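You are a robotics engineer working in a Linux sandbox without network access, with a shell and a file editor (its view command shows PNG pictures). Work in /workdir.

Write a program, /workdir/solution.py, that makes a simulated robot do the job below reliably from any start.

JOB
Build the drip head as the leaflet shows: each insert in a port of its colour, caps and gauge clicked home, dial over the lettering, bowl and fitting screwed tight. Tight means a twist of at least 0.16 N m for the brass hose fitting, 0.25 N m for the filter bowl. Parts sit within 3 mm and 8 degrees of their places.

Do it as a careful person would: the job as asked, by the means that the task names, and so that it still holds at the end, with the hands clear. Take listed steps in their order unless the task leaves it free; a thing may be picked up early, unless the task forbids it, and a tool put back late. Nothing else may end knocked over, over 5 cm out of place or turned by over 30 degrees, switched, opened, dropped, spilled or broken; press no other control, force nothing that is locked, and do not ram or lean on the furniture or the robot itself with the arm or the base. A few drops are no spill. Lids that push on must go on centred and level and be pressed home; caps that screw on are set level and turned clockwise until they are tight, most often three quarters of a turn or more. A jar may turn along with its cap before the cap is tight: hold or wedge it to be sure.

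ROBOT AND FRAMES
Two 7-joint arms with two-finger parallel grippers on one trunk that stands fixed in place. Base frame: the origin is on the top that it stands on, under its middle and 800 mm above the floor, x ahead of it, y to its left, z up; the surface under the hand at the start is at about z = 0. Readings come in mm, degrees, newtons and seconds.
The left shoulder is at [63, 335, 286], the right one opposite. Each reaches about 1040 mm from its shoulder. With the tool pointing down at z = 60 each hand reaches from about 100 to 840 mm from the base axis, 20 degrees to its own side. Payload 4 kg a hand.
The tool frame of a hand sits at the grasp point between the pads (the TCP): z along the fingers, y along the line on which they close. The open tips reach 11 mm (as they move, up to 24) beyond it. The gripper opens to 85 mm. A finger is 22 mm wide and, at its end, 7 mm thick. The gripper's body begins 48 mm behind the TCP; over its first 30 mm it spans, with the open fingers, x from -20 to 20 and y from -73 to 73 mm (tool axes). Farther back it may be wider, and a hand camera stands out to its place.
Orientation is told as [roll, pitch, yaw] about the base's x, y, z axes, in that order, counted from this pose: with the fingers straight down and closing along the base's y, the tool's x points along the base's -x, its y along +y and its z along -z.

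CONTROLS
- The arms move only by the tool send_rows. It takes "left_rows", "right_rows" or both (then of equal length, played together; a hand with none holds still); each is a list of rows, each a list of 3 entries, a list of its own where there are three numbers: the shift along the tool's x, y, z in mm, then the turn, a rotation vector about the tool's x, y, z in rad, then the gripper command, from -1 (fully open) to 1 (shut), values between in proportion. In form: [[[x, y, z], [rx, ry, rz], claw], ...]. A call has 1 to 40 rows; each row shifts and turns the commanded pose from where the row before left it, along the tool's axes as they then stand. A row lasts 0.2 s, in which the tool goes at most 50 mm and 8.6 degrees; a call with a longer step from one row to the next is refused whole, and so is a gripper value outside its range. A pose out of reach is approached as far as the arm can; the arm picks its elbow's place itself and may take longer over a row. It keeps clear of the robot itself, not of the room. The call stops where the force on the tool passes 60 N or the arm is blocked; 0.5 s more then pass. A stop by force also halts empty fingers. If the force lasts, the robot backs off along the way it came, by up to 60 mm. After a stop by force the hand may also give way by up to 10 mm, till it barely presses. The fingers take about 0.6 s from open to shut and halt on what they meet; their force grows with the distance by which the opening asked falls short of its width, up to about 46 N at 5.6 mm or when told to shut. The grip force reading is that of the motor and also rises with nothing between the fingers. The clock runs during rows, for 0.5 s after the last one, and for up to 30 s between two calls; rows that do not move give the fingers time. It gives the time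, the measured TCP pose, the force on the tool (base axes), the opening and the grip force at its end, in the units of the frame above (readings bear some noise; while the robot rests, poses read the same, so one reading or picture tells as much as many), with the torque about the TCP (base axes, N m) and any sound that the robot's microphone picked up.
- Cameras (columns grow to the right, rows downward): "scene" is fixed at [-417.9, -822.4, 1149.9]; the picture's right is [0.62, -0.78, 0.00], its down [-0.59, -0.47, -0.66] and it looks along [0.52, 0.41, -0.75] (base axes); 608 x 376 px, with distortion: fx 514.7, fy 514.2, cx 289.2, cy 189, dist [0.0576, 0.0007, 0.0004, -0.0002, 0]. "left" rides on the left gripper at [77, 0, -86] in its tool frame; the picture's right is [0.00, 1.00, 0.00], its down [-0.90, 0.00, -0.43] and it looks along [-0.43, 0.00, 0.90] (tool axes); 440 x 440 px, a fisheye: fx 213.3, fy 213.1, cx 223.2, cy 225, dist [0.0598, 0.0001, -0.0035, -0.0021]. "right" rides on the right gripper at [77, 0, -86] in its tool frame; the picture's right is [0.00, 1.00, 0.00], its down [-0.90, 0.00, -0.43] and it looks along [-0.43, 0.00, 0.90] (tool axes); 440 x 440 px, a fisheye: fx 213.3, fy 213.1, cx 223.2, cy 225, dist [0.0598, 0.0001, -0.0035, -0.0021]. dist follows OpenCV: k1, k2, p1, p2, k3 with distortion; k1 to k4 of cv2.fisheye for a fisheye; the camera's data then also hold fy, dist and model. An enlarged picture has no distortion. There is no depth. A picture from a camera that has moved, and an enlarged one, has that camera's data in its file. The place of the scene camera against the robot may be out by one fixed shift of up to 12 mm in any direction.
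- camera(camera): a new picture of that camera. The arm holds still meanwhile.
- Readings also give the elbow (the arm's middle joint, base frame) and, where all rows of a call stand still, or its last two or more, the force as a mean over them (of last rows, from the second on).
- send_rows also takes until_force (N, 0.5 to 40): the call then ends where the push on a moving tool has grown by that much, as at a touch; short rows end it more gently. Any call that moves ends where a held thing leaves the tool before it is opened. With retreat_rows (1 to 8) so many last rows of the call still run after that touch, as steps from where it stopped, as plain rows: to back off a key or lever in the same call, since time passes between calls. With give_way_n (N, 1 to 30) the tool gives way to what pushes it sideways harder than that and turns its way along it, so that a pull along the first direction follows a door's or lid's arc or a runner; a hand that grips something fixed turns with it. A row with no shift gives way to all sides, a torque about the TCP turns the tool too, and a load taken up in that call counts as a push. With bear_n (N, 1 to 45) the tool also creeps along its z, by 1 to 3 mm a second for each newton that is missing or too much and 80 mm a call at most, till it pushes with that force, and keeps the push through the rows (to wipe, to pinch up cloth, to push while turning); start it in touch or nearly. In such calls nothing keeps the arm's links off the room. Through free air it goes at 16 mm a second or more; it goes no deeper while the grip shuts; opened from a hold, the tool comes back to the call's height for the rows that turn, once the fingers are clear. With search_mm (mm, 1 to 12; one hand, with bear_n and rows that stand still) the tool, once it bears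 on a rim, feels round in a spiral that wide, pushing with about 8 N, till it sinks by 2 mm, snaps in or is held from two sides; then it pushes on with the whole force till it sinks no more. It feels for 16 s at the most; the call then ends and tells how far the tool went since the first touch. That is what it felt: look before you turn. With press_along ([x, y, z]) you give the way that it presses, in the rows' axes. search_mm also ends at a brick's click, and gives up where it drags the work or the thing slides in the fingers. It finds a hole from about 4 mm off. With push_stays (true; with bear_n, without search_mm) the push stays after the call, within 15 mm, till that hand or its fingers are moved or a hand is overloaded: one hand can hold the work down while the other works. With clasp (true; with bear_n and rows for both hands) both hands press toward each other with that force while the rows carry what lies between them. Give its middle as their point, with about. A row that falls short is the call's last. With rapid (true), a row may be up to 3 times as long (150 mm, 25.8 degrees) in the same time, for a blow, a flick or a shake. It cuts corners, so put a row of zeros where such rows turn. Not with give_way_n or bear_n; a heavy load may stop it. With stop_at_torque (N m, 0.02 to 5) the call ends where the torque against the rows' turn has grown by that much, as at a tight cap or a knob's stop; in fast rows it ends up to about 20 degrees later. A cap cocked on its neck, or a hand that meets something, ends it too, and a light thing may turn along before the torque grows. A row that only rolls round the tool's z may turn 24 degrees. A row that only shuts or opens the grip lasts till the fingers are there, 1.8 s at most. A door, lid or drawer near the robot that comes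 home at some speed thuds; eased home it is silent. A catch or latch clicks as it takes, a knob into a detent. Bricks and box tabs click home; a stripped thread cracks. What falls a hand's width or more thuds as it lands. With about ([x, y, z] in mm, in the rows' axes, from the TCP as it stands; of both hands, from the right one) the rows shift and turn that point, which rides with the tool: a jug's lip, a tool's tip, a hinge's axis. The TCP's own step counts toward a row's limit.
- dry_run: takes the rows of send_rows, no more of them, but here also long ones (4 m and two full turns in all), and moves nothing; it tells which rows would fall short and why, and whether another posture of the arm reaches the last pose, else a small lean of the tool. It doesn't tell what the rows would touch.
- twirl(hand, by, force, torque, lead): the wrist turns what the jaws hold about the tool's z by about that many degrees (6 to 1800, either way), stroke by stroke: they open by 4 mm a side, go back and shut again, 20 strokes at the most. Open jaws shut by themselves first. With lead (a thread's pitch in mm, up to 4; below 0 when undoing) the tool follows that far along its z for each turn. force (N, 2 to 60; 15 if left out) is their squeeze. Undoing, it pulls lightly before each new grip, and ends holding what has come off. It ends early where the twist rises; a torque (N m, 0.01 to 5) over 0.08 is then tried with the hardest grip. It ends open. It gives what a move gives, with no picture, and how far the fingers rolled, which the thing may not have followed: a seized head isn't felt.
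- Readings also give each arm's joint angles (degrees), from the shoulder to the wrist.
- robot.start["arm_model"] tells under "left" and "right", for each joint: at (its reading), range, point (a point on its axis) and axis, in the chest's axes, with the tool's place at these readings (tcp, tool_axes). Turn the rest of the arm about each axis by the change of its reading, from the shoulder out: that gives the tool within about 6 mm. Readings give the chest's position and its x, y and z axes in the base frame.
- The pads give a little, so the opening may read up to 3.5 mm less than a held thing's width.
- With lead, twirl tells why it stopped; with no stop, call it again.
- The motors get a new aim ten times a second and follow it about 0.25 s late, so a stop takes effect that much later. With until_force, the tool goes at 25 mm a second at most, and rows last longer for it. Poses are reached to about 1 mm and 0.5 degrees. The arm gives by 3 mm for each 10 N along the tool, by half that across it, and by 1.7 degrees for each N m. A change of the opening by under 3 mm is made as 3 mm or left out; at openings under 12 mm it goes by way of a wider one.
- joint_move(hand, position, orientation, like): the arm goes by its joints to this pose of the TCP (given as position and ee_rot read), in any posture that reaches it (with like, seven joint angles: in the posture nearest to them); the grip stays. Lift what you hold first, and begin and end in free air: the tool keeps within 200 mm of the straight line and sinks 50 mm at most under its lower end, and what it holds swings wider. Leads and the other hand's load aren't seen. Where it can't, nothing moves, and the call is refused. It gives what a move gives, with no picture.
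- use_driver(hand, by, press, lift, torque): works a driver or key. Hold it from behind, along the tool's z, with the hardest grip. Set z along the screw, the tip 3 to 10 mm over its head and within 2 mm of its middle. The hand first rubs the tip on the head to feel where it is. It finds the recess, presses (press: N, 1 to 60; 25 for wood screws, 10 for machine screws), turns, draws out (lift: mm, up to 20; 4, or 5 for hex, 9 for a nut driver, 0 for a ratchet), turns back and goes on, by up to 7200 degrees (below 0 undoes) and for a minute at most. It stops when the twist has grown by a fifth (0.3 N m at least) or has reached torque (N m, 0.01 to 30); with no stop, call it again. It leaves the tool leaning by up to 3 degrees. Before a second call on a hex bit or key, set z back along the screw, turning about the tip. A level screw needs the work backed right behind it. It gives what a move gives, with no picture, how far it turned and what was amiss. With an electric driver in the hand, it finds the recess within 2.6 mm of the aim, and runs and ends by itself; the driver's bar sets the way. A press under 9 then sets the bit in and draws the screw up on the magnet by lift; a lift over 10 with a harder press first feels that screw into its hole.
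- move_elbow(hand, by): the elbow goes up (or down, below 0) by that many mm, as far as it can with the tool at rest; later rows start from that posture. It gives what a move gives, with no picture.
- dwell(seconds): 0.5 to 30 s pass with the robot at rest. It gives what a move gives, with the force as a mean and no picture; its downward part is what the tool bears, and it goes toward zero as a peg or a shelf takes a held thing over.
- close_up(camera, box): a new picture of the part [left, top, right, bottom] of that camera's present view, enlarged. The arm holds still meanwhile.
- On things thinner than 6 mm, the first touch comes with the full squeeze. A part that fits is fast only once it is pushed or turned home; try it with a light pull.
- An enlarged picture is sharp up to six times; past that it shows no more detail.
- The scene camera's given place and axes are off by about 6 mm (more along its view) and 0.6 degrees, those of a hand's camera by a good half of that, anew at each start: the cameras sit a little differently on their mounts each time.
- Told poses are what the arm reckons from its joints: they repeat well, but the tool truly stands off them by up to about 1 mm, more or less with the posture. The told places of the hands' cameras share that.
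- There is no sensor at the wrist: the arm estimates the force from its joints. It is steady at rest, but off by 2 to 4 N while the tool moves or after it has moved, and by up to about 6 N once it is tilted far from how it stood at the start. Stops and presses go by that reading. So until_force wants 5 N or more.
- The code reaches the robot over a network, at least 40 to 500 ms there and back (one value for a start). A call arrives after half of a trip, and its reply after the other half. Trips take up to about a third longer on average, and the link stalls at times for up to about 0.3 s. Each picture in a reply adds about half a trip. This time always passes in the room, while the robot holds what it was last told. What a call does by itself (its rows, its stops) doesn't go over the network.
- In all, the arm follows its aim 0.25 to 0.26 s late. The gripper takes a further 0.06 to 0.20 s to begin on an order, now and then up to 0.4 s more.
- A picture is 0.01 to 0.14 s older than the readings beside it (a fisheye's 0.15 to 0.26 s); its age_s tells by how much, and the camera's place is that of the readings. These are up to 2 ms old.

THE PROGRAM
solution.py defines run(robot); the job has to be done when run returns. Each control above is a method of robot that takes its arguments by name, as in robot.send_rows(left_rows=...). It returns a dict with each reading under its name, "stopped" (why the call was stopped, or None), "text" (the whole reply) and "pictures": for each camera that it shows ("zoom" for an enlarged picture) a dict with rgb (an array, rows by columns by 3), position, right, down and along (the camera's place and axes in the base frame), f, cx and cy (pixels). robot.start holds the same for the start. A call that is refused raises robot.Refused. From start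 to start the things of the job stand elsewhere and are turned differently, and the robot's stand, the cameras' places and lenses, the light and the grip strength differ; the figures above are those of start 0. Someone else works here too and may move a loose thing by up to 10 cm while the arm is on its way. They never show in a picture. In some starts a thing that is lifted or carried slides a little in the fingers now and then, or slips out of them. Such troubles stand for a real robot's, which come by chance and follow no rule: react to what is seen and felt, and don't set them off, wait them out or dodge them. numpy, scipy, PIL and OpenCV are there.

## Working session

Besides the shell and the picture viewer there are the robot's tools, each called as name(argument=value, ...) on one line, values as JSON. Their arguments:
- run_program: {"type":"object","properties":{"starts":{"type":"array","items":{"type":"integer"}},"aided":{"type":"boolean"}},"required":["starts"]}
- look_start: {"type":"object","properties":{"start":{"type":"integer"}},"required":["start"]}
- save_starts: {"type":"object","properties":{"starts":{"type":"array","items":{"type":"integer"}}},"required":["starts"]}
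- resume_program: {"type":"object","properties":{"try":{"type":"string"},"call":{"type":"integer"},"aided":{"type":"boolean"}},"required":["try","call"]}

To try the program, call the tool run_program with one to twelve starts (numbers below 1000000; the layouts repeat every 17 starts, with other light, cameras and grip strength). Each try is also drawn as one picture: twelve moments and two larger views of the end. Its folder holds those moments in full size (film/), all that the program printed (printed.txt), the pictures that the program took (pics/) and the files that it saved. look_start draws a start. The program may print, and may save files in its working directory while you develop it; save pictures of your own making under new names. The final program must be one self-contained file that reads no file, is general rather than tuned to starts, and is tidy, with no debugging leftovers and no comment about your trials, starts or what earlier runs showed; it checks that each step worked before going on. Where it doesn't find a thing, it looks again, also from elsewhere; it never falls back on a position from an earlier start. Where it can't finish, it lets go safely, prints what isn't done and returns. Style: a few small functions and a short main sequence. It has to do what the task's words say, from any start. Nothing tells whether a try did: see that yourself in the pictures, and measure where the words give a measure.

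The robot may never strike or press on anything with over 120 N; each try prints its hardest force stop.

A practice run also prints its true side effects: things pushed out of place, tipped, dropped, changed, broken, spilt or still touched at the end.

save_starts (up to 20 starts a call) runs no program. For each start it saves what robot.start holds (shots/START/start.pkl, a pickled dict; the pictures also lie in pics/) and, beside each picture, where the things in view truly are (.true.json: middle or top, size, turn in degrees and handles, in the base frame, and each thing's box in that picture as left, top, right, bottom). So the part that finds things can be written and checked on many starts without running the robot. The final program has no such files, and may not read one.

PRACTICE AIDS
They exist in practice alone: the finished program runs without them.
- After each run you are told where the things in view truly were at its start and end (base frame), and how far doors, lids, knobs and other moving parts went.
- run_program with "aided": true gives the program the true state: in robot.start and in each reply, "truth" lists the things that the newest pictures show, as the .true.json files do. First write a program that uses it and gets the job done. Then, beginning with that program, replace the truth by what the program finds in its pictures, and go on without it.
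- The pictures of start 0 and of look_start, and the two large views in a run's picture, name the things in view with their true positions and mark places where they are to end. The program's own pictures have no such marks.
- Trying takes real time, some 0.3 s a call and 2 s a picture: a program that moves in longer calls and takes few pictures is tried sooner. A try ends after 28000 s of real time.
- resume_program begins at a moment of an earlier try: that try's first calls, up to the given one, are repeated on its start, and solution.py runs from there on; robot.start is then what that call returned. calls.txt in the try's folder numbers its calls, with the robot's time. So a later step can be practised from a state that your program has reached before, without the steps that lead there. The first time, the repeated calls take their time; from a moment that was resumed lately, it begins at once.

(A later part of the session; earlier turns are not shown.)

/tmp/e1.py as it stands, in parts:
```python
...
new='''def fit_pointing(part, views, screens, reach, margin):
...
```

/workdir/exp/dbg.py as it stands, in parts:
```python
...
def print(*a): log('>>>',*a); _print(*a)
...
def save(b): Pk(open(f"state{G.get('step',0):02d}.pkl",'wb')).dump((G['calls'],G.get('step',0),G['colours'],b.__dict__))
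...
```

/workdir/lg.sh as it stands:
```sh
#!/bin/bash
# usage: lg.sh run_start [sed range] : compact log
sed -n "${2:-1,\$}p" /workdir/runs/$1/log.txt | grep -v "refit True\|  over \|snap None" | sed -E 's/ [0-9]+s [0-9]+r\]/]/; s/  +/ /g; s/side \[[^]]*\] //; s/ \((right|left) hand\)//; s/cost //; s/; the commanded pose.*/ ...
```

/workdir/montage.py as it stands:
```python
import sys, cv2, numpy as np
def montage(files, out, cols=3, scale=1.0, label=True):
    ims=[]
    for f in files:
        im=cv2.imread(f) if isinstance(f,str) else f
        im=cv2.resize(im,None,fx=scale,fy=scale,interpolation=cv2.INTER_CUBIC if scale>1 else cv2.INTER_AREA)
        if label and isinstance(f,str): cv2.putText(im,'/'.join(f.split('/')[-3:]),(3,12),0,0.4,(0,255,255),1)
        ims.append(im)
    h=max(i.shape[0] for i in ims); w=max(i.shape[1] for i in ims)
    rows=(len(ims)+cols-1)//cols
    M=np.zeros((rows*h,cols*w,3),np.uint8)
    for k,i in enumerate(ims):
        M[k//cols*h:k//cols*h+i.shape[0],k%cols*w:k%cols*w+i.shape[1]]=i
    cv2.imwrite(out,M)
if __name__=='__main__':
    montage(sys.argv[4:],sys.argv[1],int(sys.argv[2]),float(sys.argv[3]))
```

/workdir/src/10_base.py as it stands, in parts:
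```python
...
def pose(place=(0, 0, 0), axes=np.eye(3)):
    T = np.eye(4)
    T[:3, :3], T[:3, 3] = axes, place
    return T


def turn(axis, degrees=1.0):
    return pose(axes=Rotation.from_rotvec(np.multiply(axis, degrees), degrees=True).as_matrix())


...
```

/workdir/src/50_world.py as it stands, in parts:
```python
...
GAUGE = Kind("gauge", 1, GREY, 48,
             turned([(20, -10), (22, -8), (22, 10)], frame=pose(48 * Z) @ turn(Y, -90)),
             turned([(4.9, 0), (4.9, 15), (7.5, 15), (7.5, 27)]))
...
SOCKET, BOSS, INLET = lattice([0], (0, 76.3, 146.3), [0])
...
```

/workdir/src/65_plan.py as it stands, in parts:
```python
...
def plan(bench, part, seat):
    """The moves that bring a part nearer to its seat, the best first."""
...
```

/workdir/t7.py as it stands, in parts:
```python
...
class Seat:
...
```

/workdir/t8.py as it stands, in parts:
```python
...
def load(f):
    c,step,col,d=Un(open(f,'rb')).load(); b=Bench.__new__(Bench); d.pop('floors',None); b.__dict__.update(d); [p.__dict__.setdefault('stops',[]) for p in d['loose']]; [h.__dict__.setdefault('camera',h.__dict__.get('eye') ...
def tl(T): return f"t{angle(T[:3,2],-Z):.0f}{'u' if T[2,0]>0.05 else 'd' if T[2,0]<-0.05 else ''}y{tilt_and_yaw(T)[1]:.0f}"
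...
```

```bash
cd /workdir; grep -a "found\|^\[.*\] \['" runs/052_start109/log.txt | head -24 | cut -c1-130; grep -an "DONE 7\|DONE 9\|DONE 11" runs/052_start109/log.txt; a=$(grep -an "DONE 7 " runs/052_start109/log.txt | cut -d: -f1); b=$(grep -an "DONE 9 " runs/052_start109/log.txt | cut -d: -f1); ./lg.sh 052_start109 "$a,$b" 150 | grep -av "MOVED\|elbow\|outlet"
```

```text
[119 221s 324r]   found seal [298.3 345.8  24. ] | 0.89 err [0.3 0.8 0. ] tilt 0
[119 221s 324r]   found red insert [ 217.7 -206.7   27. ] | 0.80 err [ 0.7  0.3 -0. ] tilt 0
[119 221s 324r]   found blue insert [ 359.9 -325.5   14. ] | 0.79 err [ 0.9  0.5 -0. ] tilt 0
[119 221s 324r]   found green insert [ 373.7 -206.3   27. ] | 0.76 err [ 0.7  0.7 -0. ] tilt 0
[119 221s 324r]   found fitting [141.1 419.6  16.8] _ 0.74 err [ 0.6  0.9 -0.2] tilt 90
[119 221s 324r]   found bowl [298.6 447.   26.8] _ 0.73 
[119 221s 324r]   found blue insert [ 178.9 -343.7   14. ] | 0.72 err [ 0.9  0.3 -0. ] tilt 0
[119 221s 324r]   found green insert [ 364.2 -169.2   27. ] | 0.71 err [ 0.2  0.8 -0. ] tilt 0
[119 221s 324r]   found red insert [ 359.  -352.4   14. ] | 0.69 err [ 1.   0.6 -0. ] tilt 0
[119 221s 324r]   found gauge [363.1 267.6  61. ] | 0.78 
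[119 221s 324r]   found cap [ 138.8 -251.9   13.9] _ 0.75 err [2.1 0.1 0. ] tilt 90
[119 221s 324r]   found cap [205.2  15.9  29.5] | 0.69 err [ 0.2  0.9 -0.5] tilt 0
[119 221s 324r]   found cap [ 302.5 -214.1   27. ] _ 0.67 err [ 1.2  1.  -0.1] tilt 90
[119 221s 324r]   found cap [ 381.9 -246.9   27. ] _ 0.65 err [ 1.2  1.  -0. ] tilt 90
[119 221s 324r]   found screen [151.3 260.4  25. ] | 0.64 err [ 0.3  1.4 -0. ] tilt 0
[119 221s 324r]   found cap [ 241.9 -261.3   26.9] _ 0.63 err [ 0.8  0.5 -0. ] tilt 90
[119 221s 324r]   found cap [201.2 154.9  27. ] _ 0.59 err [ 0.6  0.9 -0. ] tilt 90
[119 221s 324r]   found strainer [256.4 260.2  27. ] | 0.75 err [ 0.4  1.2 -0. ] tilt 0
[119 221s 324r] ['green', 'red', 'blue', 'blue', 'green', 'red']
[554 1279s 1933r]   found blue insert [ 178.  -343.1   14. ] | 0.54 err [-0.   0.9  0. ] tilt 0
[752 1721s 2339r]   found cap [ 234.7 -194.6   26.9] _ 0.64 err [ 0.4  0.2 -0.1] tilt 90
168:[498 1132s 1793r] DONE 7 red insert
211:[590 1348s 2008r] DONE 9 blue insert
232:[628 1419s 2078r] DONE 11 red insert
[498] DONE 7 red insert
[501] blue insert [178.9 -343.7 14. ] seat left 4.9 (#0, dry 0) t30dy-105 > t30dy-15 w14 r7
[502] inspect True n1 0.84 moved 0.9 err [0.1 0.7 -0. ] tilt 0 #50
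[506] short: ["left hand out of reach, approached as far as the arm can: row 11 (row 11: the arm would meet the robot's body; short by 4.0 mm and 0.0 
[506] feel False went 34.7/45 F [-1.2 0.3 1.1]
[507] grip 85>28 read 27.5 force 0.0
[508] >>> Trying again: the fingers did not close on the blue insert.
[528] unwind right None
[541] seated True 4 [56.] err [-85.8 320. 49. ] tilt 0 #53
[551] press leftt0y-15 80.1:-2 77.6:-2 73.9:-2 71.5:-2 [0.3 -1.8 -2.2] err [-85.7 319.8 49. ] tilt 0
[554] found blue insert [178. -343.1 14. ] | 0.54 err [-0. 0.9 0. ] tilt 0
[557] blue insert [359.9 -325.5 14. ] seat left 2.5 (#0, dry 0) t10dy-90 > t10dy-135 w14 r7
[558] inspect True n1 0.79 moved 1.2 err [-0.1 1. -0. ] tilt 0 #56
[561] feel False went 45.6/45 F [0.4 -2.3 -0.6]
[562] grip 28>8 read 14.1 force 21.1
[566] held 0.66 slid [-1. -0.1 0. ] rot [0.1 -1.7 -0. ] op 13.6 err [0.1 0.6 0.6] tilt 1 #57
[570] feel False went 17.8/17 F [0.9 -0.5 -1.3]
[573] seated True 1 [69.] err [-0.1 -0.4 -0. ] tilt 0 #59
[573] DONE 8 blue insert
[576] blue insert [178. -343.1 14. ] seat left 6.3 (#0, dry 0) t20uy75 > t20uy-0 w14 r3.5
[577] inspect True n1 0.90 moved 0.6 err [-0.3 0.3 -0. ] tilt 0 #60
[579] feel False went 45.2/45 F [1.3 -0.3 -0.4]
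[580] grip 21>8 read 14.1 force 23.9
[585] held 0.69 slid [0. -0. 1.5] rot [0. 0.1 0. ] op 14.1 err [-0.3 0.9 -1.2] tilt 1 #61
[587] feel False went 17.2/17 F [0. -0.4 -2.2]
[590] seated True 1 [75.] err [0.4 0.1 -0. ] tilt 0 #63
[590] DONE 9 blue insert
```

```bash
cd /workdir; a=$(grep -an "DONE 15 " runs/052_start108/log.txt | cut -d: -f1); b=$(grep -an "DONE 17 " runs/052_start108/log.txt | cut -d: -f1); echo $a $b; ./lg.sh 052_start108 "$a,$b" 190 | grep -av "MOVED\|elbow\|outlet" | head -90
```

```text
398 730
[1114] DONE 15 cap
[1117] cap [230.9 -724.5 14. ] lay right 24.9 (#0, dry 0) t30dy-78 > t30dy171 w47.0 r7
[1118] inspect True n1 0.54 moved 0.9 err [0.1 0.6 -0.1] tilt 90 #154
[1120] feel True went 16.7/45 F [-0.6 1.1 2.1]
[1121] grip 85>61 read 62.9 force 4.8
[1122] >>> Trying again: the fingers did not close on the cap.
[1146] seated False 4 [7. 7.] err [49.9 2.4 0.4] tilt 0 #157
[1159] found cap [268. -703.3 26.9] _ 0.52 err [-0.2 0.3 -0. ] tilt 88
[1159] STILL MISSING cap near [231.4 -724.4 13.9] [([237.0, -721.0, 14.0], 90)]
[1162] cap [268. -703.3 26.9] stand right 10.8 (#0, dry 0) t33dy-58 > t60uy-165 w28 r7
[1163] inspect False n1 0.61 moved 69.5 err [9.6 -12.4 -0.6] tilt 88 #162
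[1166] cap [269.5 -704.8 26.7] lay right 13.2 (#0, dry 0) t23uy129 > t25uy-132 w28 r7
[1167] inspect False n2 0.69 moved 68.8 err [0.3 0.2 0. ] tilt 88 #163
[1171] cap [268.4 -703.4 26.7] stand right 10.6 (#0, dry 0) t31dy-58 > t60uy-165 w28 r7
[1172] inspect True n3 0.69 moved 0.2 err [0.3 0.3 -0.1] tilt 88 #164
[1174] feel True went 36.2/45 F [-1. 0.3 2. ]
[1176] >>> Trying again: the fingers did not close on the cap.
[1205] seated False 4 [8. 9.] err [49.8 2.4 0.4] tilt 0 #167
[1217] found cap [228.9 -726.8 14. ] _ 0.48 err [0.7 0.2 -0. ] tilt 90
[1217] found cap [268.4 -703.8 26.9] _ 0.44 err [0.2 -0.2 -0. ] tilt 88
[1217] >>> Trying again: neither hand gets at the cap.
[1242] seated False 4 [9. 9.] err [49.7 2.5 0.4] tilt 0 #174
[1254] STILL MISSING cap near [228.9 -726.8 14. ] [([234.0, -723.0, 14.0], 90)]
[1257] cap [268.4 -703.8 26.9] lay right 14.1 (#0, dry 0) t24uy129 > t25uy-147 w28 r7
[1258] inspect True n1 0.68 moved 0.5 err [0.4 -0. 0.1] tilt 88 #179
[1260] feel False went 45.4/45 F [0.4 2.3 3.5]
[1261] grip 42>22 read 28.1 force 42.4
[1266] held 0.68 slid [-0.4 -0. 0.9] rot [-0. -1.1 0.2] op 28.1 err [0.5 -0.2 -0.8] tilt 90 #180
[1269] feel True went 30.6/38 F [-2. 2.1 0.4]
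[1275] cap [219.8 -629.3 27. ] seat right 5.9 (#0, dry 0) t52uy-157 > t40dy-117 w28 r7
[1276] inspect False n1 0.64 moved 4.1 err [-0.4 -0.3 -0. ] tilt 90 #181
[1280] cap [217.7 -625.8 27. ] seat right 6.0 (#0, dry 0) t51uy-157 > t40dy-117 w28 r7
[1281] inspect True n2 0.68 moved 0.2 err [-0.4 -0.2 -0. ] tilt 90 #182
[1283] feel False went 45.2/45 F [-1.4 -0.5 -1.3]
[1284] grip 42>22 read 27.5 force 37.2
[1289] held 0.51 slid [0.6 0.2 0.5] rot [-0.2 0.9 0.1] op 27.5 err [0.5 -0.4 -0.3] tilt 1 #183
[1291] feel True went 30.8/36 F [2.1 0.5 3.6]
[1294] seated True 1 [68.] err [-0.2 -0.7 -0.6] tilt 0 #185
[1304] press rightt0y-132 83.8:2 83.4:13 82.3:21 [-4.3 1.3 21.2] err [-0.2 0.3 -0.6] tilt 0
[1304] DONE 16 cap
[1365] found gauge [311.8 -115. 23. ] _ 0.73 
[1365] found cap [234.1 14.1 16.5] | 0.39 err [-34.9 421.1 -49.5] tilt 0
[1371] cap [234.1 14.1 16.5] seat right 2.2 (#0, dry 0) t0y-30 > t0y-132 w28 r7
[1378] inspect ? n3 0.04 moved 10.4 err [-24.6 422.3 -49.5] tilt 0 #187 #188
[1378] >>> Trying again: the cap is not where it was seen.
[1403] seated False 4 [7. 7.] err [50. 2.5 0.4] tilt 0 #191
[1416] STILL MISSING cap near [234.1 14.1 16.5] [([234.0, -723.0, 14.0], 90)]
[1566] unwind right None
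[1641] found gauge [311.6 -115.2 23. ] _ 0.74 
[1641] found cap [-98.4 -26.1 29.8] _ 0.43 err [-367.4 387.7 -41.7] tilt 0
[1641] >>> Trying again: neither hand gets at the cap.
[1666] seated False 4 [7. 7.] err [50. 2.5 0.5] tilt 0 #198
[1681] found cap [-86. -54.4 16.5] | 0.44 err [-355. 352.6 -49.5] tilt 0
[1681] >>> Trying again: neither hand gets at the cap.
[1685] unwind left None
[1710] seated False 4 [7. 7.] err [49.9 2.4 0.5] tilt 0 #205
[1715] short: ['left hand out of reach, approached as far as the arm can: row 18 (row 18: joint 1, 7 at its end (1 is at the shoulder); short by 3.0 mm and 8.0 degrees)']
[1719] unwind left None
[1729] STILL MISSING cap near [-86. -54.4 16.5] [([234.0, -723.0, 14.0], 90)]
[1965] found gauge [311.7 -115. 23. ] _ 0.73 
[1965] found cap [334.1 270.2 14. ] _ 0.44 err [63.5 670.4 -59. ] tilt 0
[1965] >>> Trying again: neither hand gets at the cap.
[1990] seated False 4 [6. 6.] err [49.9 2.4 0.5] tilt 0 #211
[2004] STILL MISSING cap near [334.1 270.2 14. ] [([234.0, -723.0, 14.0], 90)]
[2239] found gauge [311.6 -114.8 22.9] _ 0.73 
[2239] found cap [-175.4 -3.7 23.7] _ 0.51 err [-438.2 401.2 -46.8] tilt 0
[2239] >>> Trying again: neither hand gets at the cap.
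[2264] seated False 4 [7. 7.] err [49.9 2.4 0.5] tilt 0 #218
[2269] short: ['left hand out of reach, approached as far as the arm can: row 16 (row 16: joint 1, 7 at its end (1 is at the shoulder); short by 4.0 mm and 8.0 degrees)']
[2273] unwind left None
[2283] found cap [-68.5 -51.7 30.4] _ 0.47 err [-331.8 359.5 -42.7] tilt 0
[2283] >>> Trying again: neither hand gets at the cap.
[2312] seated False 4 [7. 7.] err [49.9 2.5 0.5] tilt 0 #224
[2317] short: ['left hand out of reach, approached as far as the arm can: row 17 (row 17: joint 1, 7 at its end (1 is at the shoulder); short by 2.0 mm and 4.0 degrees)']
[2323] unwind left None
[2333] found cap [51.6 26.7 14. ] _ 0.44 err [-216.7 426.7 -59. ] tilt 0
[2337] cap [51.6 26.7 14. ] lay left 20.1 (#0, dry 0) t40uy17 > t40uy72 w47.0 r7
[2342] inspect ? n2 0.28 moved 13.0 err [-211.2 427.7 -69.9] tilt 0 #228
[2342] >>> Trying again: the cap is not where it was seen.
[2369] seated False 4 [7. 7.] err [49.8 2.4 0.5] tilt 0 #231
[2382] STILL MISSING cap near [51.6 26.7 14. ] [([234.0, -723.0, 14.0], 90)]
[2429] unwind right None
[2533] unwind right None
[2608] found gauge [311.6 -114.9 23. ] _ 0.73 
[2608] found cap [-56.6 44.8 1.5] _ 0.39 err [-328.7 446.3 -68.3] tilt 0
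[2608] >>> Trying again: neither hand gets at the cap.
[2633] seated False 4 [7. 7.] err [49.8 2.4 0.5] tilt 0 #238
[2646] found cap [-91.4 43.5 16.5] | 0.50 err [-360.4 450.5 -49.5] tilt 0
[2646] >>> Trying again: neither hand gets at the cap.
[2672] seated False 4 [7. 7.] err [49.9 2.5 0.5] tilt 0 #245
```

```bash
cd /workdir; ls -la runs/051_start109 runs/051_start108 runs/051_start102; python3 - <<'E'
L=[l.split() for l in open('runs/051_start109/calls.txt')]
ab={'send_rows':'s','dry_run':'d','close_up':'C','twirl':'T','joint_move':'J','move_elbow':'E'}
out=[];t0=0
for l in L:
    t=float(l[1]); out.append((int(l[0]),ab.get(l[3],l[3]),t-t0,' '.join(l[4:]))); t0=t
print(set(o[3] for o in out))
T=[o[0] for o in out if o[1]=='T']; print(T)
a=T[-1]
s=''
for n,c,dt,_ in out[a:a+520]:
    s+=(f"\n{n}:" if n%40==0 else '')+(f" s{dt:.1f}" if c=='s' else ' '+c)
print(s)
E
```

```text
runs/051_start102:
total 1808
drwxr-xr-x   2 agent agent    4096 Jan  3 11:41 .
drwxr-xr-x 131 agent agent    4096 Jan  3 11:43 ..
-rw-r--r--   1 agent agent   18789 Jan  1  1970 calls.txt
-rw-r--r--   1 agent agent 1720807 Jan  1  1970 film.png
-rw-r--r--   1 agent agent    1257 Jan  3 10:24 printed.txt
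-rw-r--r--   1 agent agent   91724 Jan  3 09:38 solution.py

runs/051_start108:
total 1680
drwxr-xr-x   2 agent agent    4096 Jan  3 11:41 .
drwxr-xr-x 131 agent agent    4096 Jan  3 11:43 ..
-rw-r--r--   1 agent agent   46935 Jan  1  1970 calls.txt
-rw-r--r--   1 agent agent 1563655 Jan  1  1970 film.png
-rw-r--r--   1 agent agent     563 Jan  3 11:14 printed.txt
-rw-r--r--   1 agent agent   91724 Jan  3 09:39 solution.py

runs/051_start109:
total 1776
drwxr-xr-x   2 agent agent    4096 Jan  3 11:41 .
drwxr-xr-x 131 agent agent    4096 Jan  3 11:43 ..
-rw-r--r--   1 agent agent   54047 Jan  1  1970 calls.txt
-rw-r--r--   1 agent agent 1654372 Jan  1  1970 film.png
-rw-r--r--   1 agent agent     666 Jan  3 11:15 printed.txt
-rw-r--r--   1 agent agent   91724 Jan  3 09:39 solution.py
{''}
[507, 508, 669, 670]
 s2.1 s2.3 E d s8.6 s1.7 E s2.1 J
680: E d s6.9 d C s1.4 s1.1 s1.1 s3.3 s1.3 s1.9 d s4.9 C s2.0 s1.1 s1.1 s1.9 s1.1 s2.1 C d s3.4 d C s1.5 s1.1 s1.1 s3.2 s1.3 s1.7 d s6.9 C s2.1 s1.1 s1.1 s1.9 s1.3 s2.1
720: C d s6.5 d C s1.4 s1.1 s1.1 s3.3 s1.2 s1.7 d s8.7 s2.7 C s1.2 s1.1 s1.1 s2.5 s1.3 s2.1 d s6.5 d C s1.5 s1.1 s1.0 s3.3 s1.8 s1.7 d s4.9 C s1.3 s1.1 s1.0 s2.9 s1.1 s2.0
760: d s3.3 d C s1.4 s1.1 s1.1 s3.3 s1.6 s1.7 d s4.9 C s1.2 s1.1 s1.1 s2.7 s1.1 s2.1 d s3.3 d C s1.4 s1.1 s1.1 s3.3 s1.6 s1.8 d s3.3 C s1.2 s1.1 s1.1 s2.7 s1.0 s2.1 d s3.3
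800: d C s1.5 s1.0 s1.1 s3.3 s1.3 s1.9 d s3.3 C s1.2 s1.1 s2.6 s1.3 s2.1 d s3.3 d C s1.4 s1.1 s3.3 s1.7 s1.6 d s3.9 C s2.0 s1.1 s1.1 s1.9 s1.5 C s2.2 s1.6 s1.5 C s2.2 s1.1
840: s1.1 s1.9 s1.5 C s2.0 s1.1 s1.1 s2.0 s1.5 C s2.1 s1.5 s1.4 C s2.1 s1.1 s1.4 s1.5 C s2.1 s1.1 s1.1 s2.1 s1.4 C s2.3 s1.0 s1.1 s1.5 s1.5 C s2.1 s1.5 s1.5 C s2.1 s1.1 s1.1 s1.4 s1.5
880: C s2.1 s1.1 s1.4 s1.5 C s2.0 s1.1 s1.1 s1.5 s1.5 C s2.1 s1.4 s1.5 C s2.2 s1.1 s1.8 s1.5 s0.9 s1.3 d s3.3 s2.6 s1.1 s2.0 d s6.5 d s9.4 s1.7 E C d s4.9 C d s4.8 C
920: d s4.9 C d s6.5 E J d s7.0 C d s4.9 C d s4.9 C d s4.9 E C d s5.5 C s2.3 s1.1 s1.1 s0.8 s0.9 s0.9 s1.7 d s8.5 d s9.3 E d C s1.4 s1.1 s3.3
960: s1.3 s1.9 d s4.5 C s1.2 s1.1 s1.1 s2.7 s1.3 s2.1 d s3.3 d C s1.4 s1.1 s1.1 s3.3 s1.3 s1.9 d s3.7 C s2.2 s1.1 s1.9 s1.1 s2.1 C d s5.5 E C d s4.8 C d s4.9 C
1000: d s4.9 C d s6.4 E J d s7.1 C d s4.9 C d s4.9 C d s4.9 E C d s5.7 C s2.2 s1.1 s1.1 s0.9 s0.9 s0.8 s1.4 s1.7 d s6.7 E d C d s3.5 d C
1040: s1.5 s1.1 s1.1 s3.2 s1.3 s1.9 d s3.3 C s2.1 s1.1 s1.1 s1.9 s1.5 C s2.2 s1.9 s1.1 s2.1 C d s6.5 d s8.7 s1.7 E C d s4.9 C d s4.8 C d s4.9 C d s6.5 E J
1080: d s7.1 C d s4.8 C d s4.9 E C d s4.9 E C d s4.1 C s2.3 s1.1 s1.1 s0.9 s0.9 s0.9 s1.7 d s5.1 d C s1.4 s1.1 s1.1 s3.3 s1.1 s1.9 d s6.5 E C s2.3 s1.1
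1120: s1.0 s1.9 s1.3 s2.1 C d s3.3 d C s1.4 s1.1 s1.1 s3.3 s1.7 s1.7 d d s5.3 C s2.3 s1.1 s1.9 s1.0 s2.1 C d s3.5 d C s1.5 s3.3 s1.2 s1.9 d s5.0 C s1.3 s1.1 s1.1 s2.7
1160: s1.1 s2.0 d s6.9 d s9.1 E s4.3 E d C s1.5 s1.1 s3.3 s1.2 s1.9 E d s8.7 s1.2 C s2.3 s1.1 s2.7 s1.1 s2.1 C d s8.5 E d
```

View /workdir/runs/051_start109/film.png

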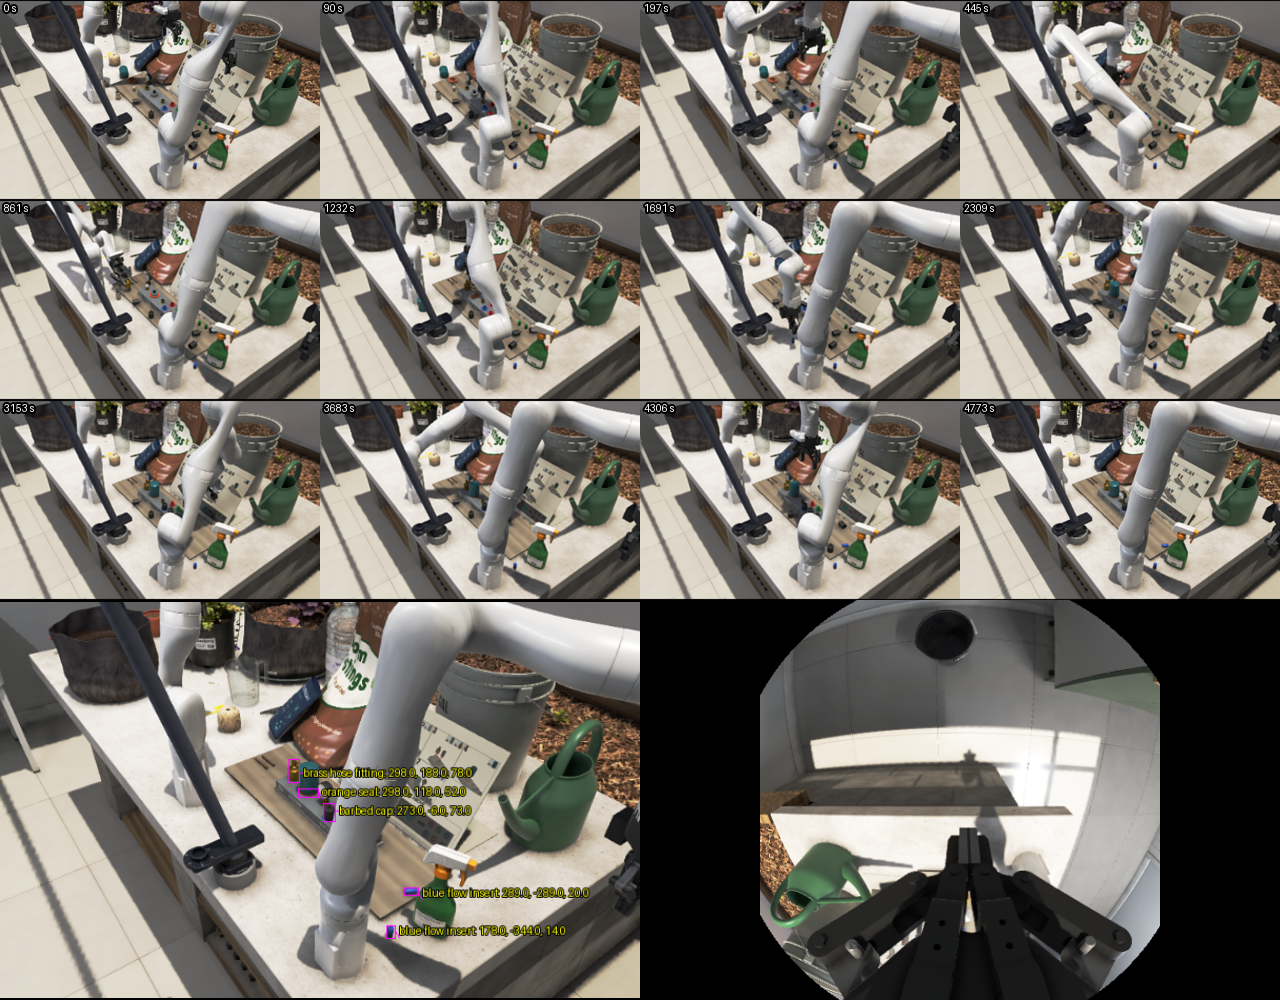

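```bash
cd /workdir; cat > pat.py <<'E'
import sys
L=[l.split() for l in open(f'runs/{sys.argv[1]}/calls.txt')]
ab={'send_rows':'s','dry_run':'d','close_up':'C','twirl':'T','joint_move':'J','move_elbow':'E'}
out=[];t0=0
for l in L:
    t=float(l[1]); out.append((int(l[0]),ab.get(l[3],l[3]),t-t0,t)); t0=t
a,b=map(int,sys.argv[2:4]); s=''
for n,c,dt,t in out[a:b]:
    s+=(f"\n{n}@{t:.0f}:" if n%50==0 else '')+(f" {dt:.1f}" if c=='s' else ' '+c)
print(s)
E
python3 pat.py 051_start109 1160 1480; python3 pat.py 051_start109 508 680; python3 - <<'E'
from PIL import Image
im=Image.open('/workdir/runs/051_start109/film.png'); print(im.size)
W=im.size[0]//4; H=200*im.size[0]//1280
t=[im.crop((W*c+110,H*r+55,W*c+250,H*r+185)).resize((560,520),Image.LANCZOS) for r,c in ((1,0),(1,1),(1,2),(1,3),(2,0),(2,1))]
o=Image.new('RGB',(1680,1040))
for k,x in enumerate(t): o.paste(x,(560*(k%3),520*(k//3)))
o.save('/workdir/v/a.png')
E
```

```text
 2.0 d 6.9 d 9.1 E 4.3 E d C 1.5 1.1 3.3 1.2 1.9 E d 8.7 1.2 C 2.3 1.1 2.7 1.1 2.1 C d 8.5 E d 8.1 E C 2.6 1.0 0.9 0.9 0.9 1.7
1200@2516: d 8.1 d 6.9 d C 1.5 1.1 3.3 1.7 1.7 d 3.3 C 1.3 1.1 1.0 2.7 1.1 2.1 d 6.1 E 1.3 d C 1.4 1.1 3.3 1.3 1.7 d d 8.3 C 2.6 1.1 1.1 2.0 1.9 C 2.4 2.8 1.1 2.1 C d 3.7 E C
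1250@2609: 2.6 1.1 1.1 0.9 0.9 0.8 0.9 1.9 d 9.1 1.7 E d C 1.5 3.3 1.3 1.7 d 4.9 C 1.2 1.1 2.7 1.1 2.1 d 8.2 J d 5.7 3.5 d C 1.5 1.1 1.1 3.3 1.2 1.8 d 8.3 E C 2.5 1.1 1.1 2.9 1.1 2.1
1300@2712: C d 3.7 C 2.7 0.9 0.9 0.9 0.8 1.9 d 5.2 d C d 5.3 C d 6.5 C d 5.3 d C 1.7 1.1 1.1 3.2 1.8 1.9 d 5.7 4.5 C 1.2 1.1 1.1 2.7 1.1 2.1 d 6.1 E J d 7.7 d C 1.4 1.1
1350@2817: 1.1 3.3 1.6 1.7 d 8.1 E C 2.6 1.5 1.7 C 2.6 1.5 1.7 C 2.6 1.1 1.1 1.5 1.7 C 2.6 1.0 1.6 1.7 C 2.6 1.1 1.1 1.5 1.7 C 2.6 1.1 1.1 1.5 1.7 C 2.6 1.1 1.5 1.6 C 2.7 1.0 1.1 1.5 1.7 C
1400@2896: 2.5 1.1 1.1 1.4 1.7 C 2.6 1.1 1.1 1.5 1.7 C 2.5 1.1 1.1 1.4 1.7 C 2.5 1.1 1.1 1.5 1.7 C 2.7 1.1 1.1 1.4 1.7 C 2.6 1.0 1.1 1.5 1.7 0.9 1.3 d 8.1 2.7 1.3 2.1 d 7.7 E J d 9.0 1.7 E
1450@2989: C d 4.9 C d 4.9 C d 4.9 C d 6.5 E J d 6.9 E C d 4.9 C d 4.9 E C d 4.8 C d 8.7 1.7
 2.0 2.3 E d 8.7 1.7 d 5.3 d C 1.4 1.1 1.1 3.3 1.7 1.7 d 3.3 C 2.1 2.4 1.4 2.1 C d 9.1 7.9 1.3 d C 1.6 1.1 1.1 3.2 1.3 1.9 d 6.3 2.1 E C
550@1113: 1.2 2.7 1.1 2.1 E d 9.1 4.5 E 1.3 J d 7.3 d C d 8.3 E C d 4.8 C d 4.9 C d 4.9 C d 8.8 1.7 C d 4.9 C d 4.9 C d 4.9 C d 3.3 C d 5.1 d C 2.4 1.0
600@1254: 3.3 2.0 1.9 d d 4.2 C 1.3 1.1 1.1 2.7 1.3 2.1 d 3.3 d C 1.5 3.2 1.8 1.9 d 5.9 C 1.2 1.1 1.1 2.6 1.5 2.1 d 6.7 d 6.8 d C 1.5 3.2 1.6 1.9 d 3.2 C 2.3 1.1 1.1 4.1 1.3 2.1 C
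650@1352: d 5.1 d 9.8 3.3 E C 2.2 1.1 1.1 1.5 1.9 d 5.3 C 2.0 1.1 1.1 2.5 T T 2.1 2.3 E d 8.6 1.7 E 2.1 J E
(1280, 1000)
```

View /workdir/v/a.png

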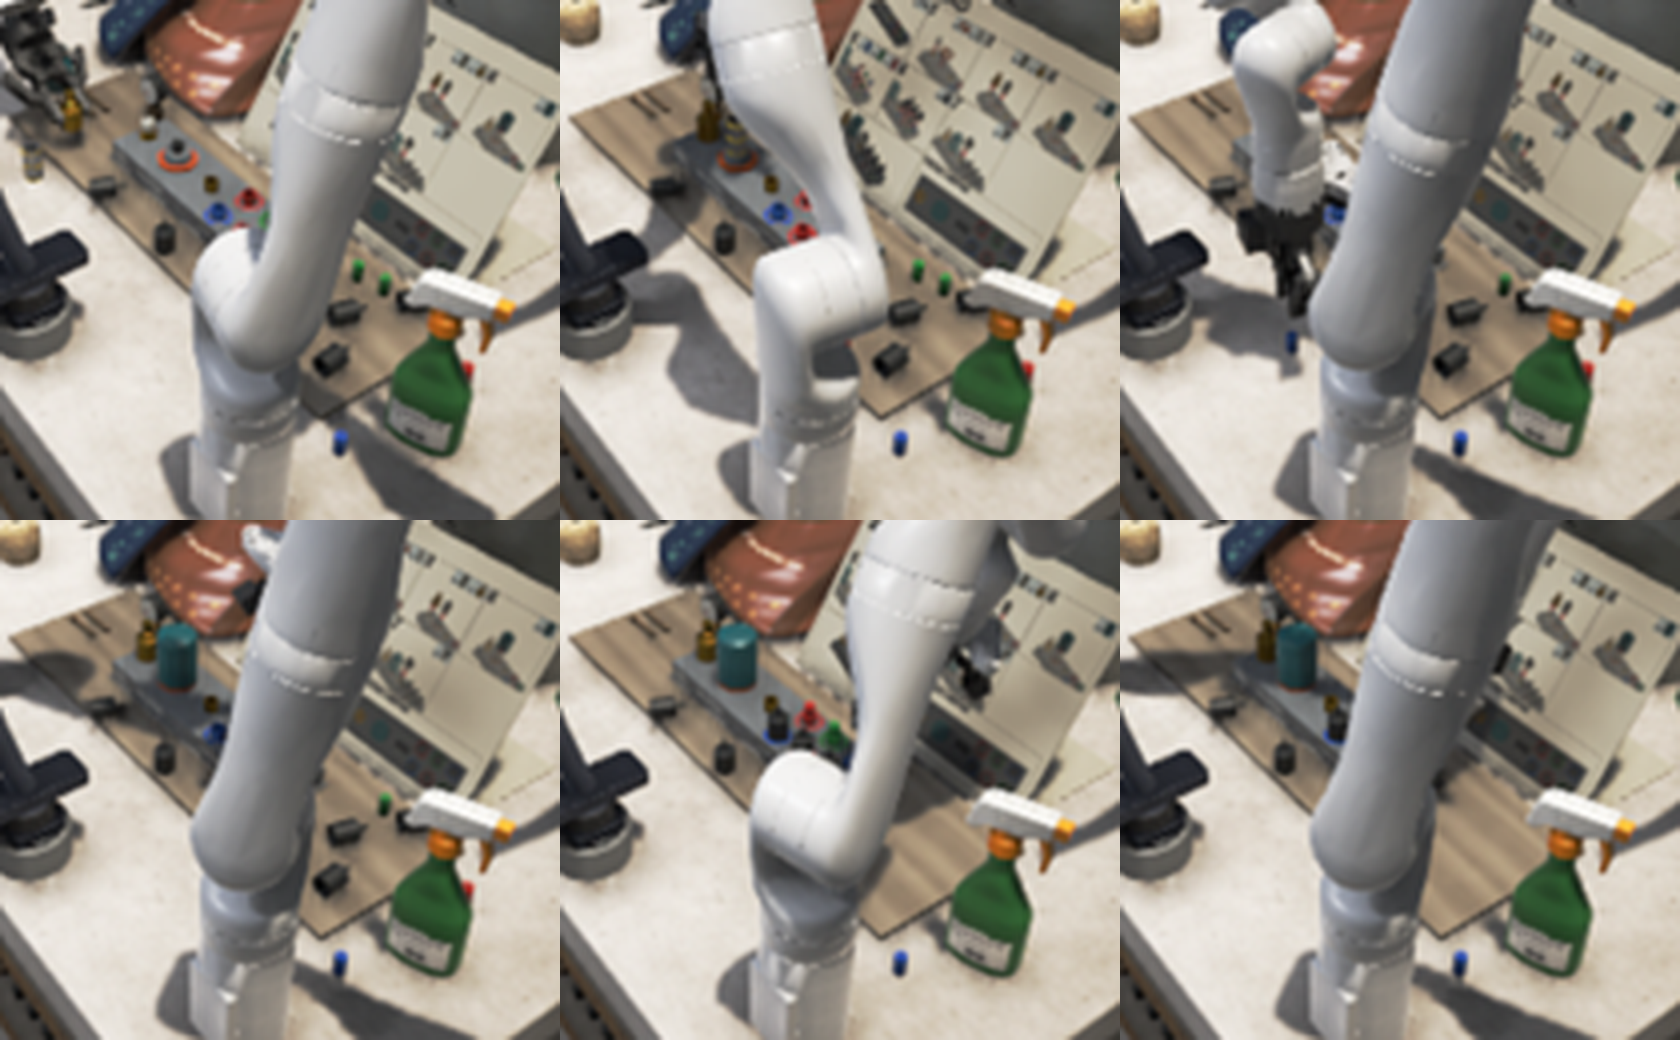

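```bash
cd /workdir; python3 pat.py 051_start109 290 470 | sed 's/ 1\.[01]//g'; echo; echo 108; python3 pat.py 051_start108 1380 2079 | sed 's/ 1\.[01]//g'; echo 102;  python3 pat.py 051_start102 640 770 | sed 's/ 1\.[01]//g'; head -3 runs/051_start102/printed.txt
```

```text
 4.9 C d 4.9 E C d 4.9 C
300@554: d 7.1 d C 1.4 3.3 1.3 1.8 d 3.3 C 1.8 1.8 1.3 2.1 C d 6.8 d 6.9 d C d 5.3 C d 6.4 C d 5.3 d C 1.8 3.3 1.3 2.1 0.9 1.2 2.1 d 4.8 d 9.1 1.7
350@652: C d 4.9 C d 4.9 C d 4.9 E C d 8.7 1.7 C d 4.9 C d 4.9 C d 4.9 C 4.0 0.8 d 3.2 C C C d 3.3 C C C d 3.3 C C C d 3.3 C C C d 3.3 E C
400@739: C C d 3.4 d 6.5 C C C d 3.3 C C C d 3.3 C C C d 3.3 C C C d 3.3 C C C d 3.3 C C C d 3.3 C C C d 5.3 d C d 5.6 C d 3.3 J d
450@836: 6.5 C d 5.3 d C 1.7 3.2 1.8 1.9 d 6.1 E 1.3 C 1.2 2.7

108
 0.9 2.6 2.0 E d 3.2 E d C 1.3 3.1 1.2 1.7 E d 8.0 C
1400@2770: 2.4 0.9 2.5 1.9 C d 3.4 C 2.3 0.9 0.7 0.8 0.7 1.6 d 4.8 E d C 1.3 3.1 1.2 1.5 d d d 7.4 C 2.1 0.9 2.7 2.0 C d 3.6 C 2.3 0.9 0.8 0.7 0.8 1.5 d 5.2
1450@2843: d C 1.2 0.9 3.2 1.3 1.8 d 4.8 C 2.2 0.9 2.6 1.9 C d 3.4 C 2.5 0.9 0.7 0.8 0.7 1.6 d 7.1 d C d 8.7 C d 8.0 E J d 4.7 C d 7.4 d C 1.5 0.9 3.1
1500@2944: 1.2 1.7 d 7.9 C 0.9 2.4 1.9 d 4.7 d C 1.3 0.9 3.1 1.7 1.6 d 3.1 C 2.2 2.6 0.9 2.0 C d 3.6 C 2.4 0.9 0.8 0.7 0.8 0.7 1.6 d d d d d 8.3 E d C
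1550@3019: 1.3 0.9 3.2 1.6 1.6 E d d d d 8.5 3.8 C 0.9 2.6 2.0 d 3.0 E d C 1.3 0.9 3.2 1.8 d 5.9 C 2.4 0.9 2.6 1.9 C d 3.4 C 2.5 0.9 0.8 0.7
1600@3092: 0.8 0.7 1.6 d d 5.7 d C 1.3 0.9 3.2 1.6 1.8 d 3.1 E C 0.9 2.6 2.0 d 4.6 E 1.2 E d C 1.3 0.9 3.1 1.2 1.5 d d 8.3 E C 2.3 0.9 2.7 2.1 C d 8.5
1650@3196: J d 6.4 C 2.6 0.9 0.8 0.7 0.8 0.8 1.5 d 6.4 d 6.5 E d C 1.3 0.9 3.1 1.5 d 1.5 0.8 2.0 d 6.4 d 8.5 C d 4.8 C d 4.8 C d 4.8 C d 8.6 1.5 C d 4.7 C
1700@3313: d 4.8 C d 4.8 C d 4.7 d 6.9 C d 4.8 C d 4.7 E C d 4.8 C d 5.1 d C 1.3 3.2 1.6 1.8 d d 5.9 C 1.5 0.9 2.5 0.9 2.0 d 6.6 J d 6.5 E d C d 3.2 d
1750@3458: C 1.4 0.9 3.1 1.2 1.5 d 4.4 C 1.6 0.9 2.5 1.2 1.9 d 3.2 d C 1.3 0.9 3.1 1.5 d 3.2 C 1.5 0.9 2.5 1.9 d 6.4 d C 1.2 0.9 3.2 1.8 d 7.5 C 1.5
1800@3551: 0.9 2.4 1.9 d 6.3 E d C 1.2 3.1 1.5 1.8 d 3.1 C 1.5 0.9 2.5 1.9 d 3.9 d C 1.3 3.1 1.7 1.7 d 8.6 3.8 C 1.5 0.9 2.5 1.2 2.0 d 6.3 d C 1.3 0.9 3.2 1.6 1.6 d
1850@3662: 3.2 C 1.4 0.9 2.6 2.0 d 3.1 d C 1.3 3.2 1.6 1.6 d d 6.2 C 1.5 0.9 2.5 0.9 2.0 d 6.3 d C 1.3 3.1 1.2 1.5 d 3.2 C 1.5 0.9 2.6 0.9 2.0 d 3.2 d C 1.2 3.2
1900@3764: 1.3 1.8 d 3.1 C 1.5 0.9 2.6 2.0 d 3.1 d C 1.3 0.9 3.2 1.6 d 3.1 C 1.4 0.9 2.6 2.0 d 3.2 d C 1.3 0.9 3.1 1.2 1.7 d 3.4 C 1.5 0.9 2.5 0.9 2.0 d 3.1
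1950@3847: d C 1.3 0.9 3.2 0.9 1.6 d d d 8.6 C 1.4 0.9 2.6 1.2 1.9 d 6.3 d C 1.3 0.9 3.2 1.6 E d 7.9 E C 1.4 2.4 1.9 d 3.2 d C 1.3 0.9 3.2 1.8 1.6 d d 4.6
2000@3945: C 1.5 0.9 2.6 2.0 d 6.3 d C 1.3 0.9 3.1 1.2 1.5 d 3.2 C 1.4 0.9 2.6 0.9 2.0 d 3.1 d C 1.3 3.2 1.6 1.8 d 3.2 C 1.5 2.5 1.2 1.9 d 6.3 d C 1.3 0.9 3.1 1.9
2050@4045: 1.8 d 8.0 E C 1.5 0.9 2.6 2.0 d 6.3 d C 1.3 3.1 1.5 d 4.8 C 1.4 0.9 2.7 0.9 2.0 d 4.6
102
 2.0 E d 6.2 1.4 C 1.4 1.2 1.2
650@1528: 2.8 1.2 2.2 d d d d d d d d d d d d d d d 9.0 d d d d d d d d d d d d 1.3 d d d d d d d d d d d d 1.3 d d d d
700@1562: d d d d d d d d 1.3 d d d d d d d d d d d d 1.3 d d d d d d d d d d d d 1.3 d d d d d d d d d d d d 1.3 d d
750@1582: d d d d d d d d d d 1.3 d d d d d d d d d d
Trying again: the right arm finds no way to its resting place.
Trying again: the right arm finds no way to its resting place.
Trying again: the right arm finds no way to its resting place.
```

```bash
cd /workdir; grep -a "\] cap \[\|short:\|unwind\|noway\|bring" runs/052_start102/log.txt | sed -E 's/ [0-9]+s [0-9]+r\]/]/; s/  +/ /g' | cut -c1-150 | tail -22; echo; a=$(grep -an "DONE 17 " runs/052_start108/log.txt | cut -d: -f1); ./lg.sh 052_start108 "$a,\$" 150 | grep -a "gauge\|noway\|bring"; grep -a "found gauge" runs/052_start108/log.txt | head -2; cat t8.py | head -30; ls runs/052_start108/*.pkl | tail -3
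```

```text
[49] unwind right None
[345] unwind left None
[592] cap [ 259. -380.6 27. ] seat right cost 5.3 (#0, dry 2) t51uy-98 > t40dy106 w28 r7
[598] cap [ 256.6 -378.5 27. ] seat right cost 5.0 (#0, dry 0) t51uy-96 > t40dy106 w28 r7
[635] cap [ 177.5 -570. 14. ] lay right cost 13.1 (#0, dry 0) t20uy-122 > t20uy-90 w28 r7
[658] cap [216. 79. 27.] stand right cost 14.1 (#0, dry 0) t40uy90 > t50dy-105 w28 r7
[666] cap [220.3 79.8 27. ] stand right cost 14.2 (#0, dry 0) t40uy90 > t50dy-105 w28 r7
[680] bring [1] of 2 dry 4 right hand would fall short: row 2, 3, 4, 5, 6, 7, 8, 9, 10, 11, 12, 13, 14 (row 2: joint 3, 6 at its end (1 is at the shou
[694] cap [116.3 33.2 16.5] seat right cost 2.3 (#0, dry 0) t10uy-0 > t10uy60 w28 r7
[723] cap [ 104.2 -428.4 14. ] seat right cost 6.9 (#0, dry 0) t50uy23 > t40dy-74 w28 r3.5
[728] cap [ 102.2 -426.5 14. ] seat right cost 5.8 (#0, dry 0) t50uy26 > t40dy-74 w28 r7
[760] cap [ 208.5 -244.6 29.5] seat left cost 2.5 (#0, dry 0) t10uy0 > t10uy151 w28 r7
[792] cap [ 135.2 -517.8 14. ] stand right cost 12.1 (#0, dry 0) t30dy-170 > t60uy-90 w28 r7
[802] cap [ 133.6 -516.2 13.9] lay right cost 12.4 (#0, dry 0) t15y9 > t15y-60 w28 r7
[822] cap [ 140.6 -611.5 14. ] seat right cost 5.3 (#0, dry 0) t52uy-53 > t40dy-120 w28 r7
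[858] cap [ 159.8 -466.1 14. ] stand right cost 11.9 (#0, dry 0) t33dy160 > t60uy-105 w28 r7
[863] cap [ 155.9 -466. 14.1] lay right cost 13.3 (#0, dry 0) t18uy-14 > t20uy-105 w28 r7
[869] cap [ 157.6 -466.4 14.2] seat right cost 9.0 (#0, dry 0) t49uy-21 > t40dy-104 w28 r7

[4521] gauge [311.4 -114.6 23. ] lay left 15.3 (#0, dry 0) t1y106 > t0y-30 w44 r7
[4543] gauge [226.2 -118.6 23. ] seat right 5.4 (#0, dry 0) t60uy105 > t30dy-177 w44 r7
[4547] gauge [226. -119. 22.9] lay right 21.0 (#0, dry 0) t9uy113 > t10uy-135 w44 r7
[4569] gauge [228.6 -615.3 23. ] seat right 5.4 (#0, dry 0) t60uy-135 > t30dy-177 w44 r7
[4609] DONE 18 gauge
[4614] FINAL gauge None
[118 194s 316r]   found gauge [ 300.6 -142.    23.1] _ 0.70 
[1365 2819s 3922r]   found gauge [ 311.8 -115.    23. ] _ 0.73 
import sys,time,pickle
from offl import *
g=lib(); globals().update(g)
class Un(pickle.Unpickler):
    def persistent_load(s,p): return [k for k in KINDS if k.name==p[1]][0] if p[0]=='k' else None if p[0]=='r' else globals()[p[1]]
def load(f):
    c,step,col,d=Un(open(f,'rb')).load(); b=Bench.__new__(Bench); d.pop('floors',None); b.__dict__.update(d); [p.__dict__.setdefault('stops',[]) for p in d['loose']]; [h.__dict__.setdefault('camera',h.__dict__.get('eye')) for h in b.hands]; return b
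def tl(T): return f"t{angle(T[:3,2],-Z):.0f}{'u' if T[2,0]>0.05 else 'd' if T[2,0]<-0.05 else ''}y{tilt_and_yaw(T)[1]:.0f}"
def show(b,p,seat,n=1):
    t=time.time(); ms=plan(b,p,seat)
    print(p.kind.name,p.centre.round(),'|' if p.stands else '_',len(ms),f'{time.time()-t:.1f}s',[f"{m.purpose} {m.hand.side} {m.cost:.1f} hold{m.hold.cost:.1f} {tl(p.pose@m.hold.tool)}>{tl(m.goals[0]@m.hold.tool)} {m.goals[0][:2,3].round()}" for m in ms[:n]])
if __name__=='__main__':
    b=load('runs/029_start9/state01.pkl'); b.scenery=TRUNK+b.scenery[len(TRUNK):]
    p=[p for p in b.loose if p.kind is STRAINER][0]
    show(b,p,Seat(STRAINER,INLET))
    p.pose=pose((53,20,0))@STRAINER.lying(110); show(b,p,Seat(STRAINER,INLET),2)
    for p in b.loose:
        if p.kind in (CAP,*INSERTS.values()): show(b,p,Seat(p.kind,PORTS[1]))
runs/052_start108/state16.pkl
runs/052_start108/state17.pkl
runs/052_start108/state18.pkl
```

```bash
cd /workdir; a=$(grep -an "DONE 17 " runs/052_start108/log.txt | cut -d: -f1); ./lg.sh 052_start108 "$a,\$" 200 | grep -av "MOVED\|elbow\|outlet\|feel\|grip"; cat offl.py | head -20; cat > t60.py <<'E'
from t8 import *
np.set_printoptions(suppress=True,precision=1)
b=load('runs/052_start108/state17.pkl'); p=[q for q in b.loose if q.kind is GAUGE][0]; seat=Seat(GAUGE,SOCKET)
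print(p.pose[2,:3],[len(h.failures) for h in b.hands])
roll=int(sys.argv[1]); p.pose=p.pose@turn(Z,roll)
for k in range(7):
    t=time.time(); ms=plan(b,p,seat); m=ms[0]
    print(p.centre,'x up %.1f z up %.1f'%(p.pose[2,0],p.pose[2,2]),m.purpose,m.hand.side,f'{m.cost:.1f} w{m.hold.width}',tl(p.pose@m.hold.tool),tl(m.goals[0]@m.hold.tool),f'{time.time()-t:.0f}s',flush=True)
    if m.purpose=='seat': break
    p.pose=m.goals[0]; p.stops.append(p.centre)
E
(python3 t60.py 0 > o0.txt 2>&1 & python3 t60.py 180 > o1.txt 2>&1; wait); cat o0.txt o1.txt
```

```text
[4516] DONE 17 cap
[4521] gauge [311.4 -114.6 23. ] lay left 15.3 (#0, dry 0) t1y106 > t0y-30 w44 r7
[4522] inspect True n1 0.62 moved 1.9 #323
[4532] held 0.65 slid [-0.9 -0.4 -0.7] rot [0.2 -1.7 7.4] op 44.0 #324
[4543] gauge [226.2 -118.6 23. ] seat right 5.4 (#0, dry 0) t60uy105 > t30dy-177 w44 r7
[4544] inspect False n1 0.75 moved 7.6 #325
[4547] gauge [226. -119. 22.9] lay right 21.0 (#0, dry 0) t9uy113 > t10uy-135 w44 r7
[4548] inspect True n2 0.73 moved 0.6 #326
[4556] held 0.74 slid [-0.1 0.1 0.7] rot [-0. -0.2 -0.3] op 44.0 #327
[4565] unwind right None
[4569] gauge [228.6 -615.3 23. ] seat right 5.4 (#0, dry 0) t60uy-135 > t30dy-177 w44 r7
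[4570] inspect True n1 0.75 moved 0.9 #328
[4580] held 0.77 slid [-0.4 -0.4 0.2] rot [1.8 -0.7 -1. ] op 43.5 #329
[4587] seated True 1 [80.] #331
[4609] press rightt0y33 121.0:5 120.7:16 120.5:29 119.7:42 [-4.6 1.6 42.5] 
[4609] DONE 18 gauge
[4614] FINAL bowl None
[4614] FINAL gauge None
[4616] end
import pickle,glob,sys,numpy as np,cv2,types
from montage import montage
def lib():
    g={}
    exec(compile(''.join(open(f).read() for f in sorted(glob.glob('/workdir/'+__import__('os').environ.get('SRC','src')+'/[1-8]*.py'))),'lib','exec'),g)
    return g
def data(s):
    return pickle.load(open(sorted(glob.glob(f'/workdir/runs/*_start{s}/data.pkl'))[-1],'rb'))
class FakeHand:
    def __init__(s,side): s.side=side; s.mount=np.eye(4)
    def read(s,n): return s.opening
def views(d,View):
    H={s:FakeHand(s) for s in ('left','right')}; out=[]
    for v in d['views']:
        h=H[v['side']]; h.pose=v['pose']; h.opening=v['opening']
        w=View(v['pic'],h); w.tag=v['tag']; w.tool=v['pose']; w.truth=v['truth']; out.append(w)
    return H,out
def draw(view,items,scale=1,img=None):
    im=cv2.resize(view.rgb[:,:,::-1].astype(np.uint8),None,fx=scale,fy=scale,interpolation=cv2.INTER_CUBIC) if img is None else img
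    for shape,T,col in items:
[ 1. -0. -0.] [2, 11]
[ 311.4 -114.6   23. ] x up 1.0 z up -0.0 lay left 15.3 w44 t1y106 t0y-30 15s
[ 226.2 -119.8   23. ] x up 1.0 z up 0.0 seat right 5.1 w44 t60uy105 t30dy-177 23s
[ 1. -0. -0.] [2, 11]
[ 311.4 -114.6   23. ] x up -1.0 z up -0.0 lay right 26.1 w44 t9dy-74 t10dy-105 19s
[ 226.2 -119.8   23. ] x up -1.0 z up 0.0 lay right 31.3 w44 t10dy-120 t10dy105 23s
[215.1  60.1  10. ] x up -1.0 z up 0.0 lay right 36.1 w44 t0y-75 t0y-60 11s
[275.   75.5  10. ] x up -1.0 z up 0.0 lay left 41.6 w44 t0y90 t0y180 14s
[105.9 -75.5  10. ] x up -1.0 z up 0.0 lay left 47.1 w44 t10dy180 t10dy75 11s
[145.   74.7  10. ] x up -1.0 z up 0.0 lay right 52.1 w44 t20dy-135 t20dy180 9s
[115.5  -0.5  10. ] x up -1.0 z up 0.0 lay right 57.8 w44 t20dy180 t20dy30 9s
```

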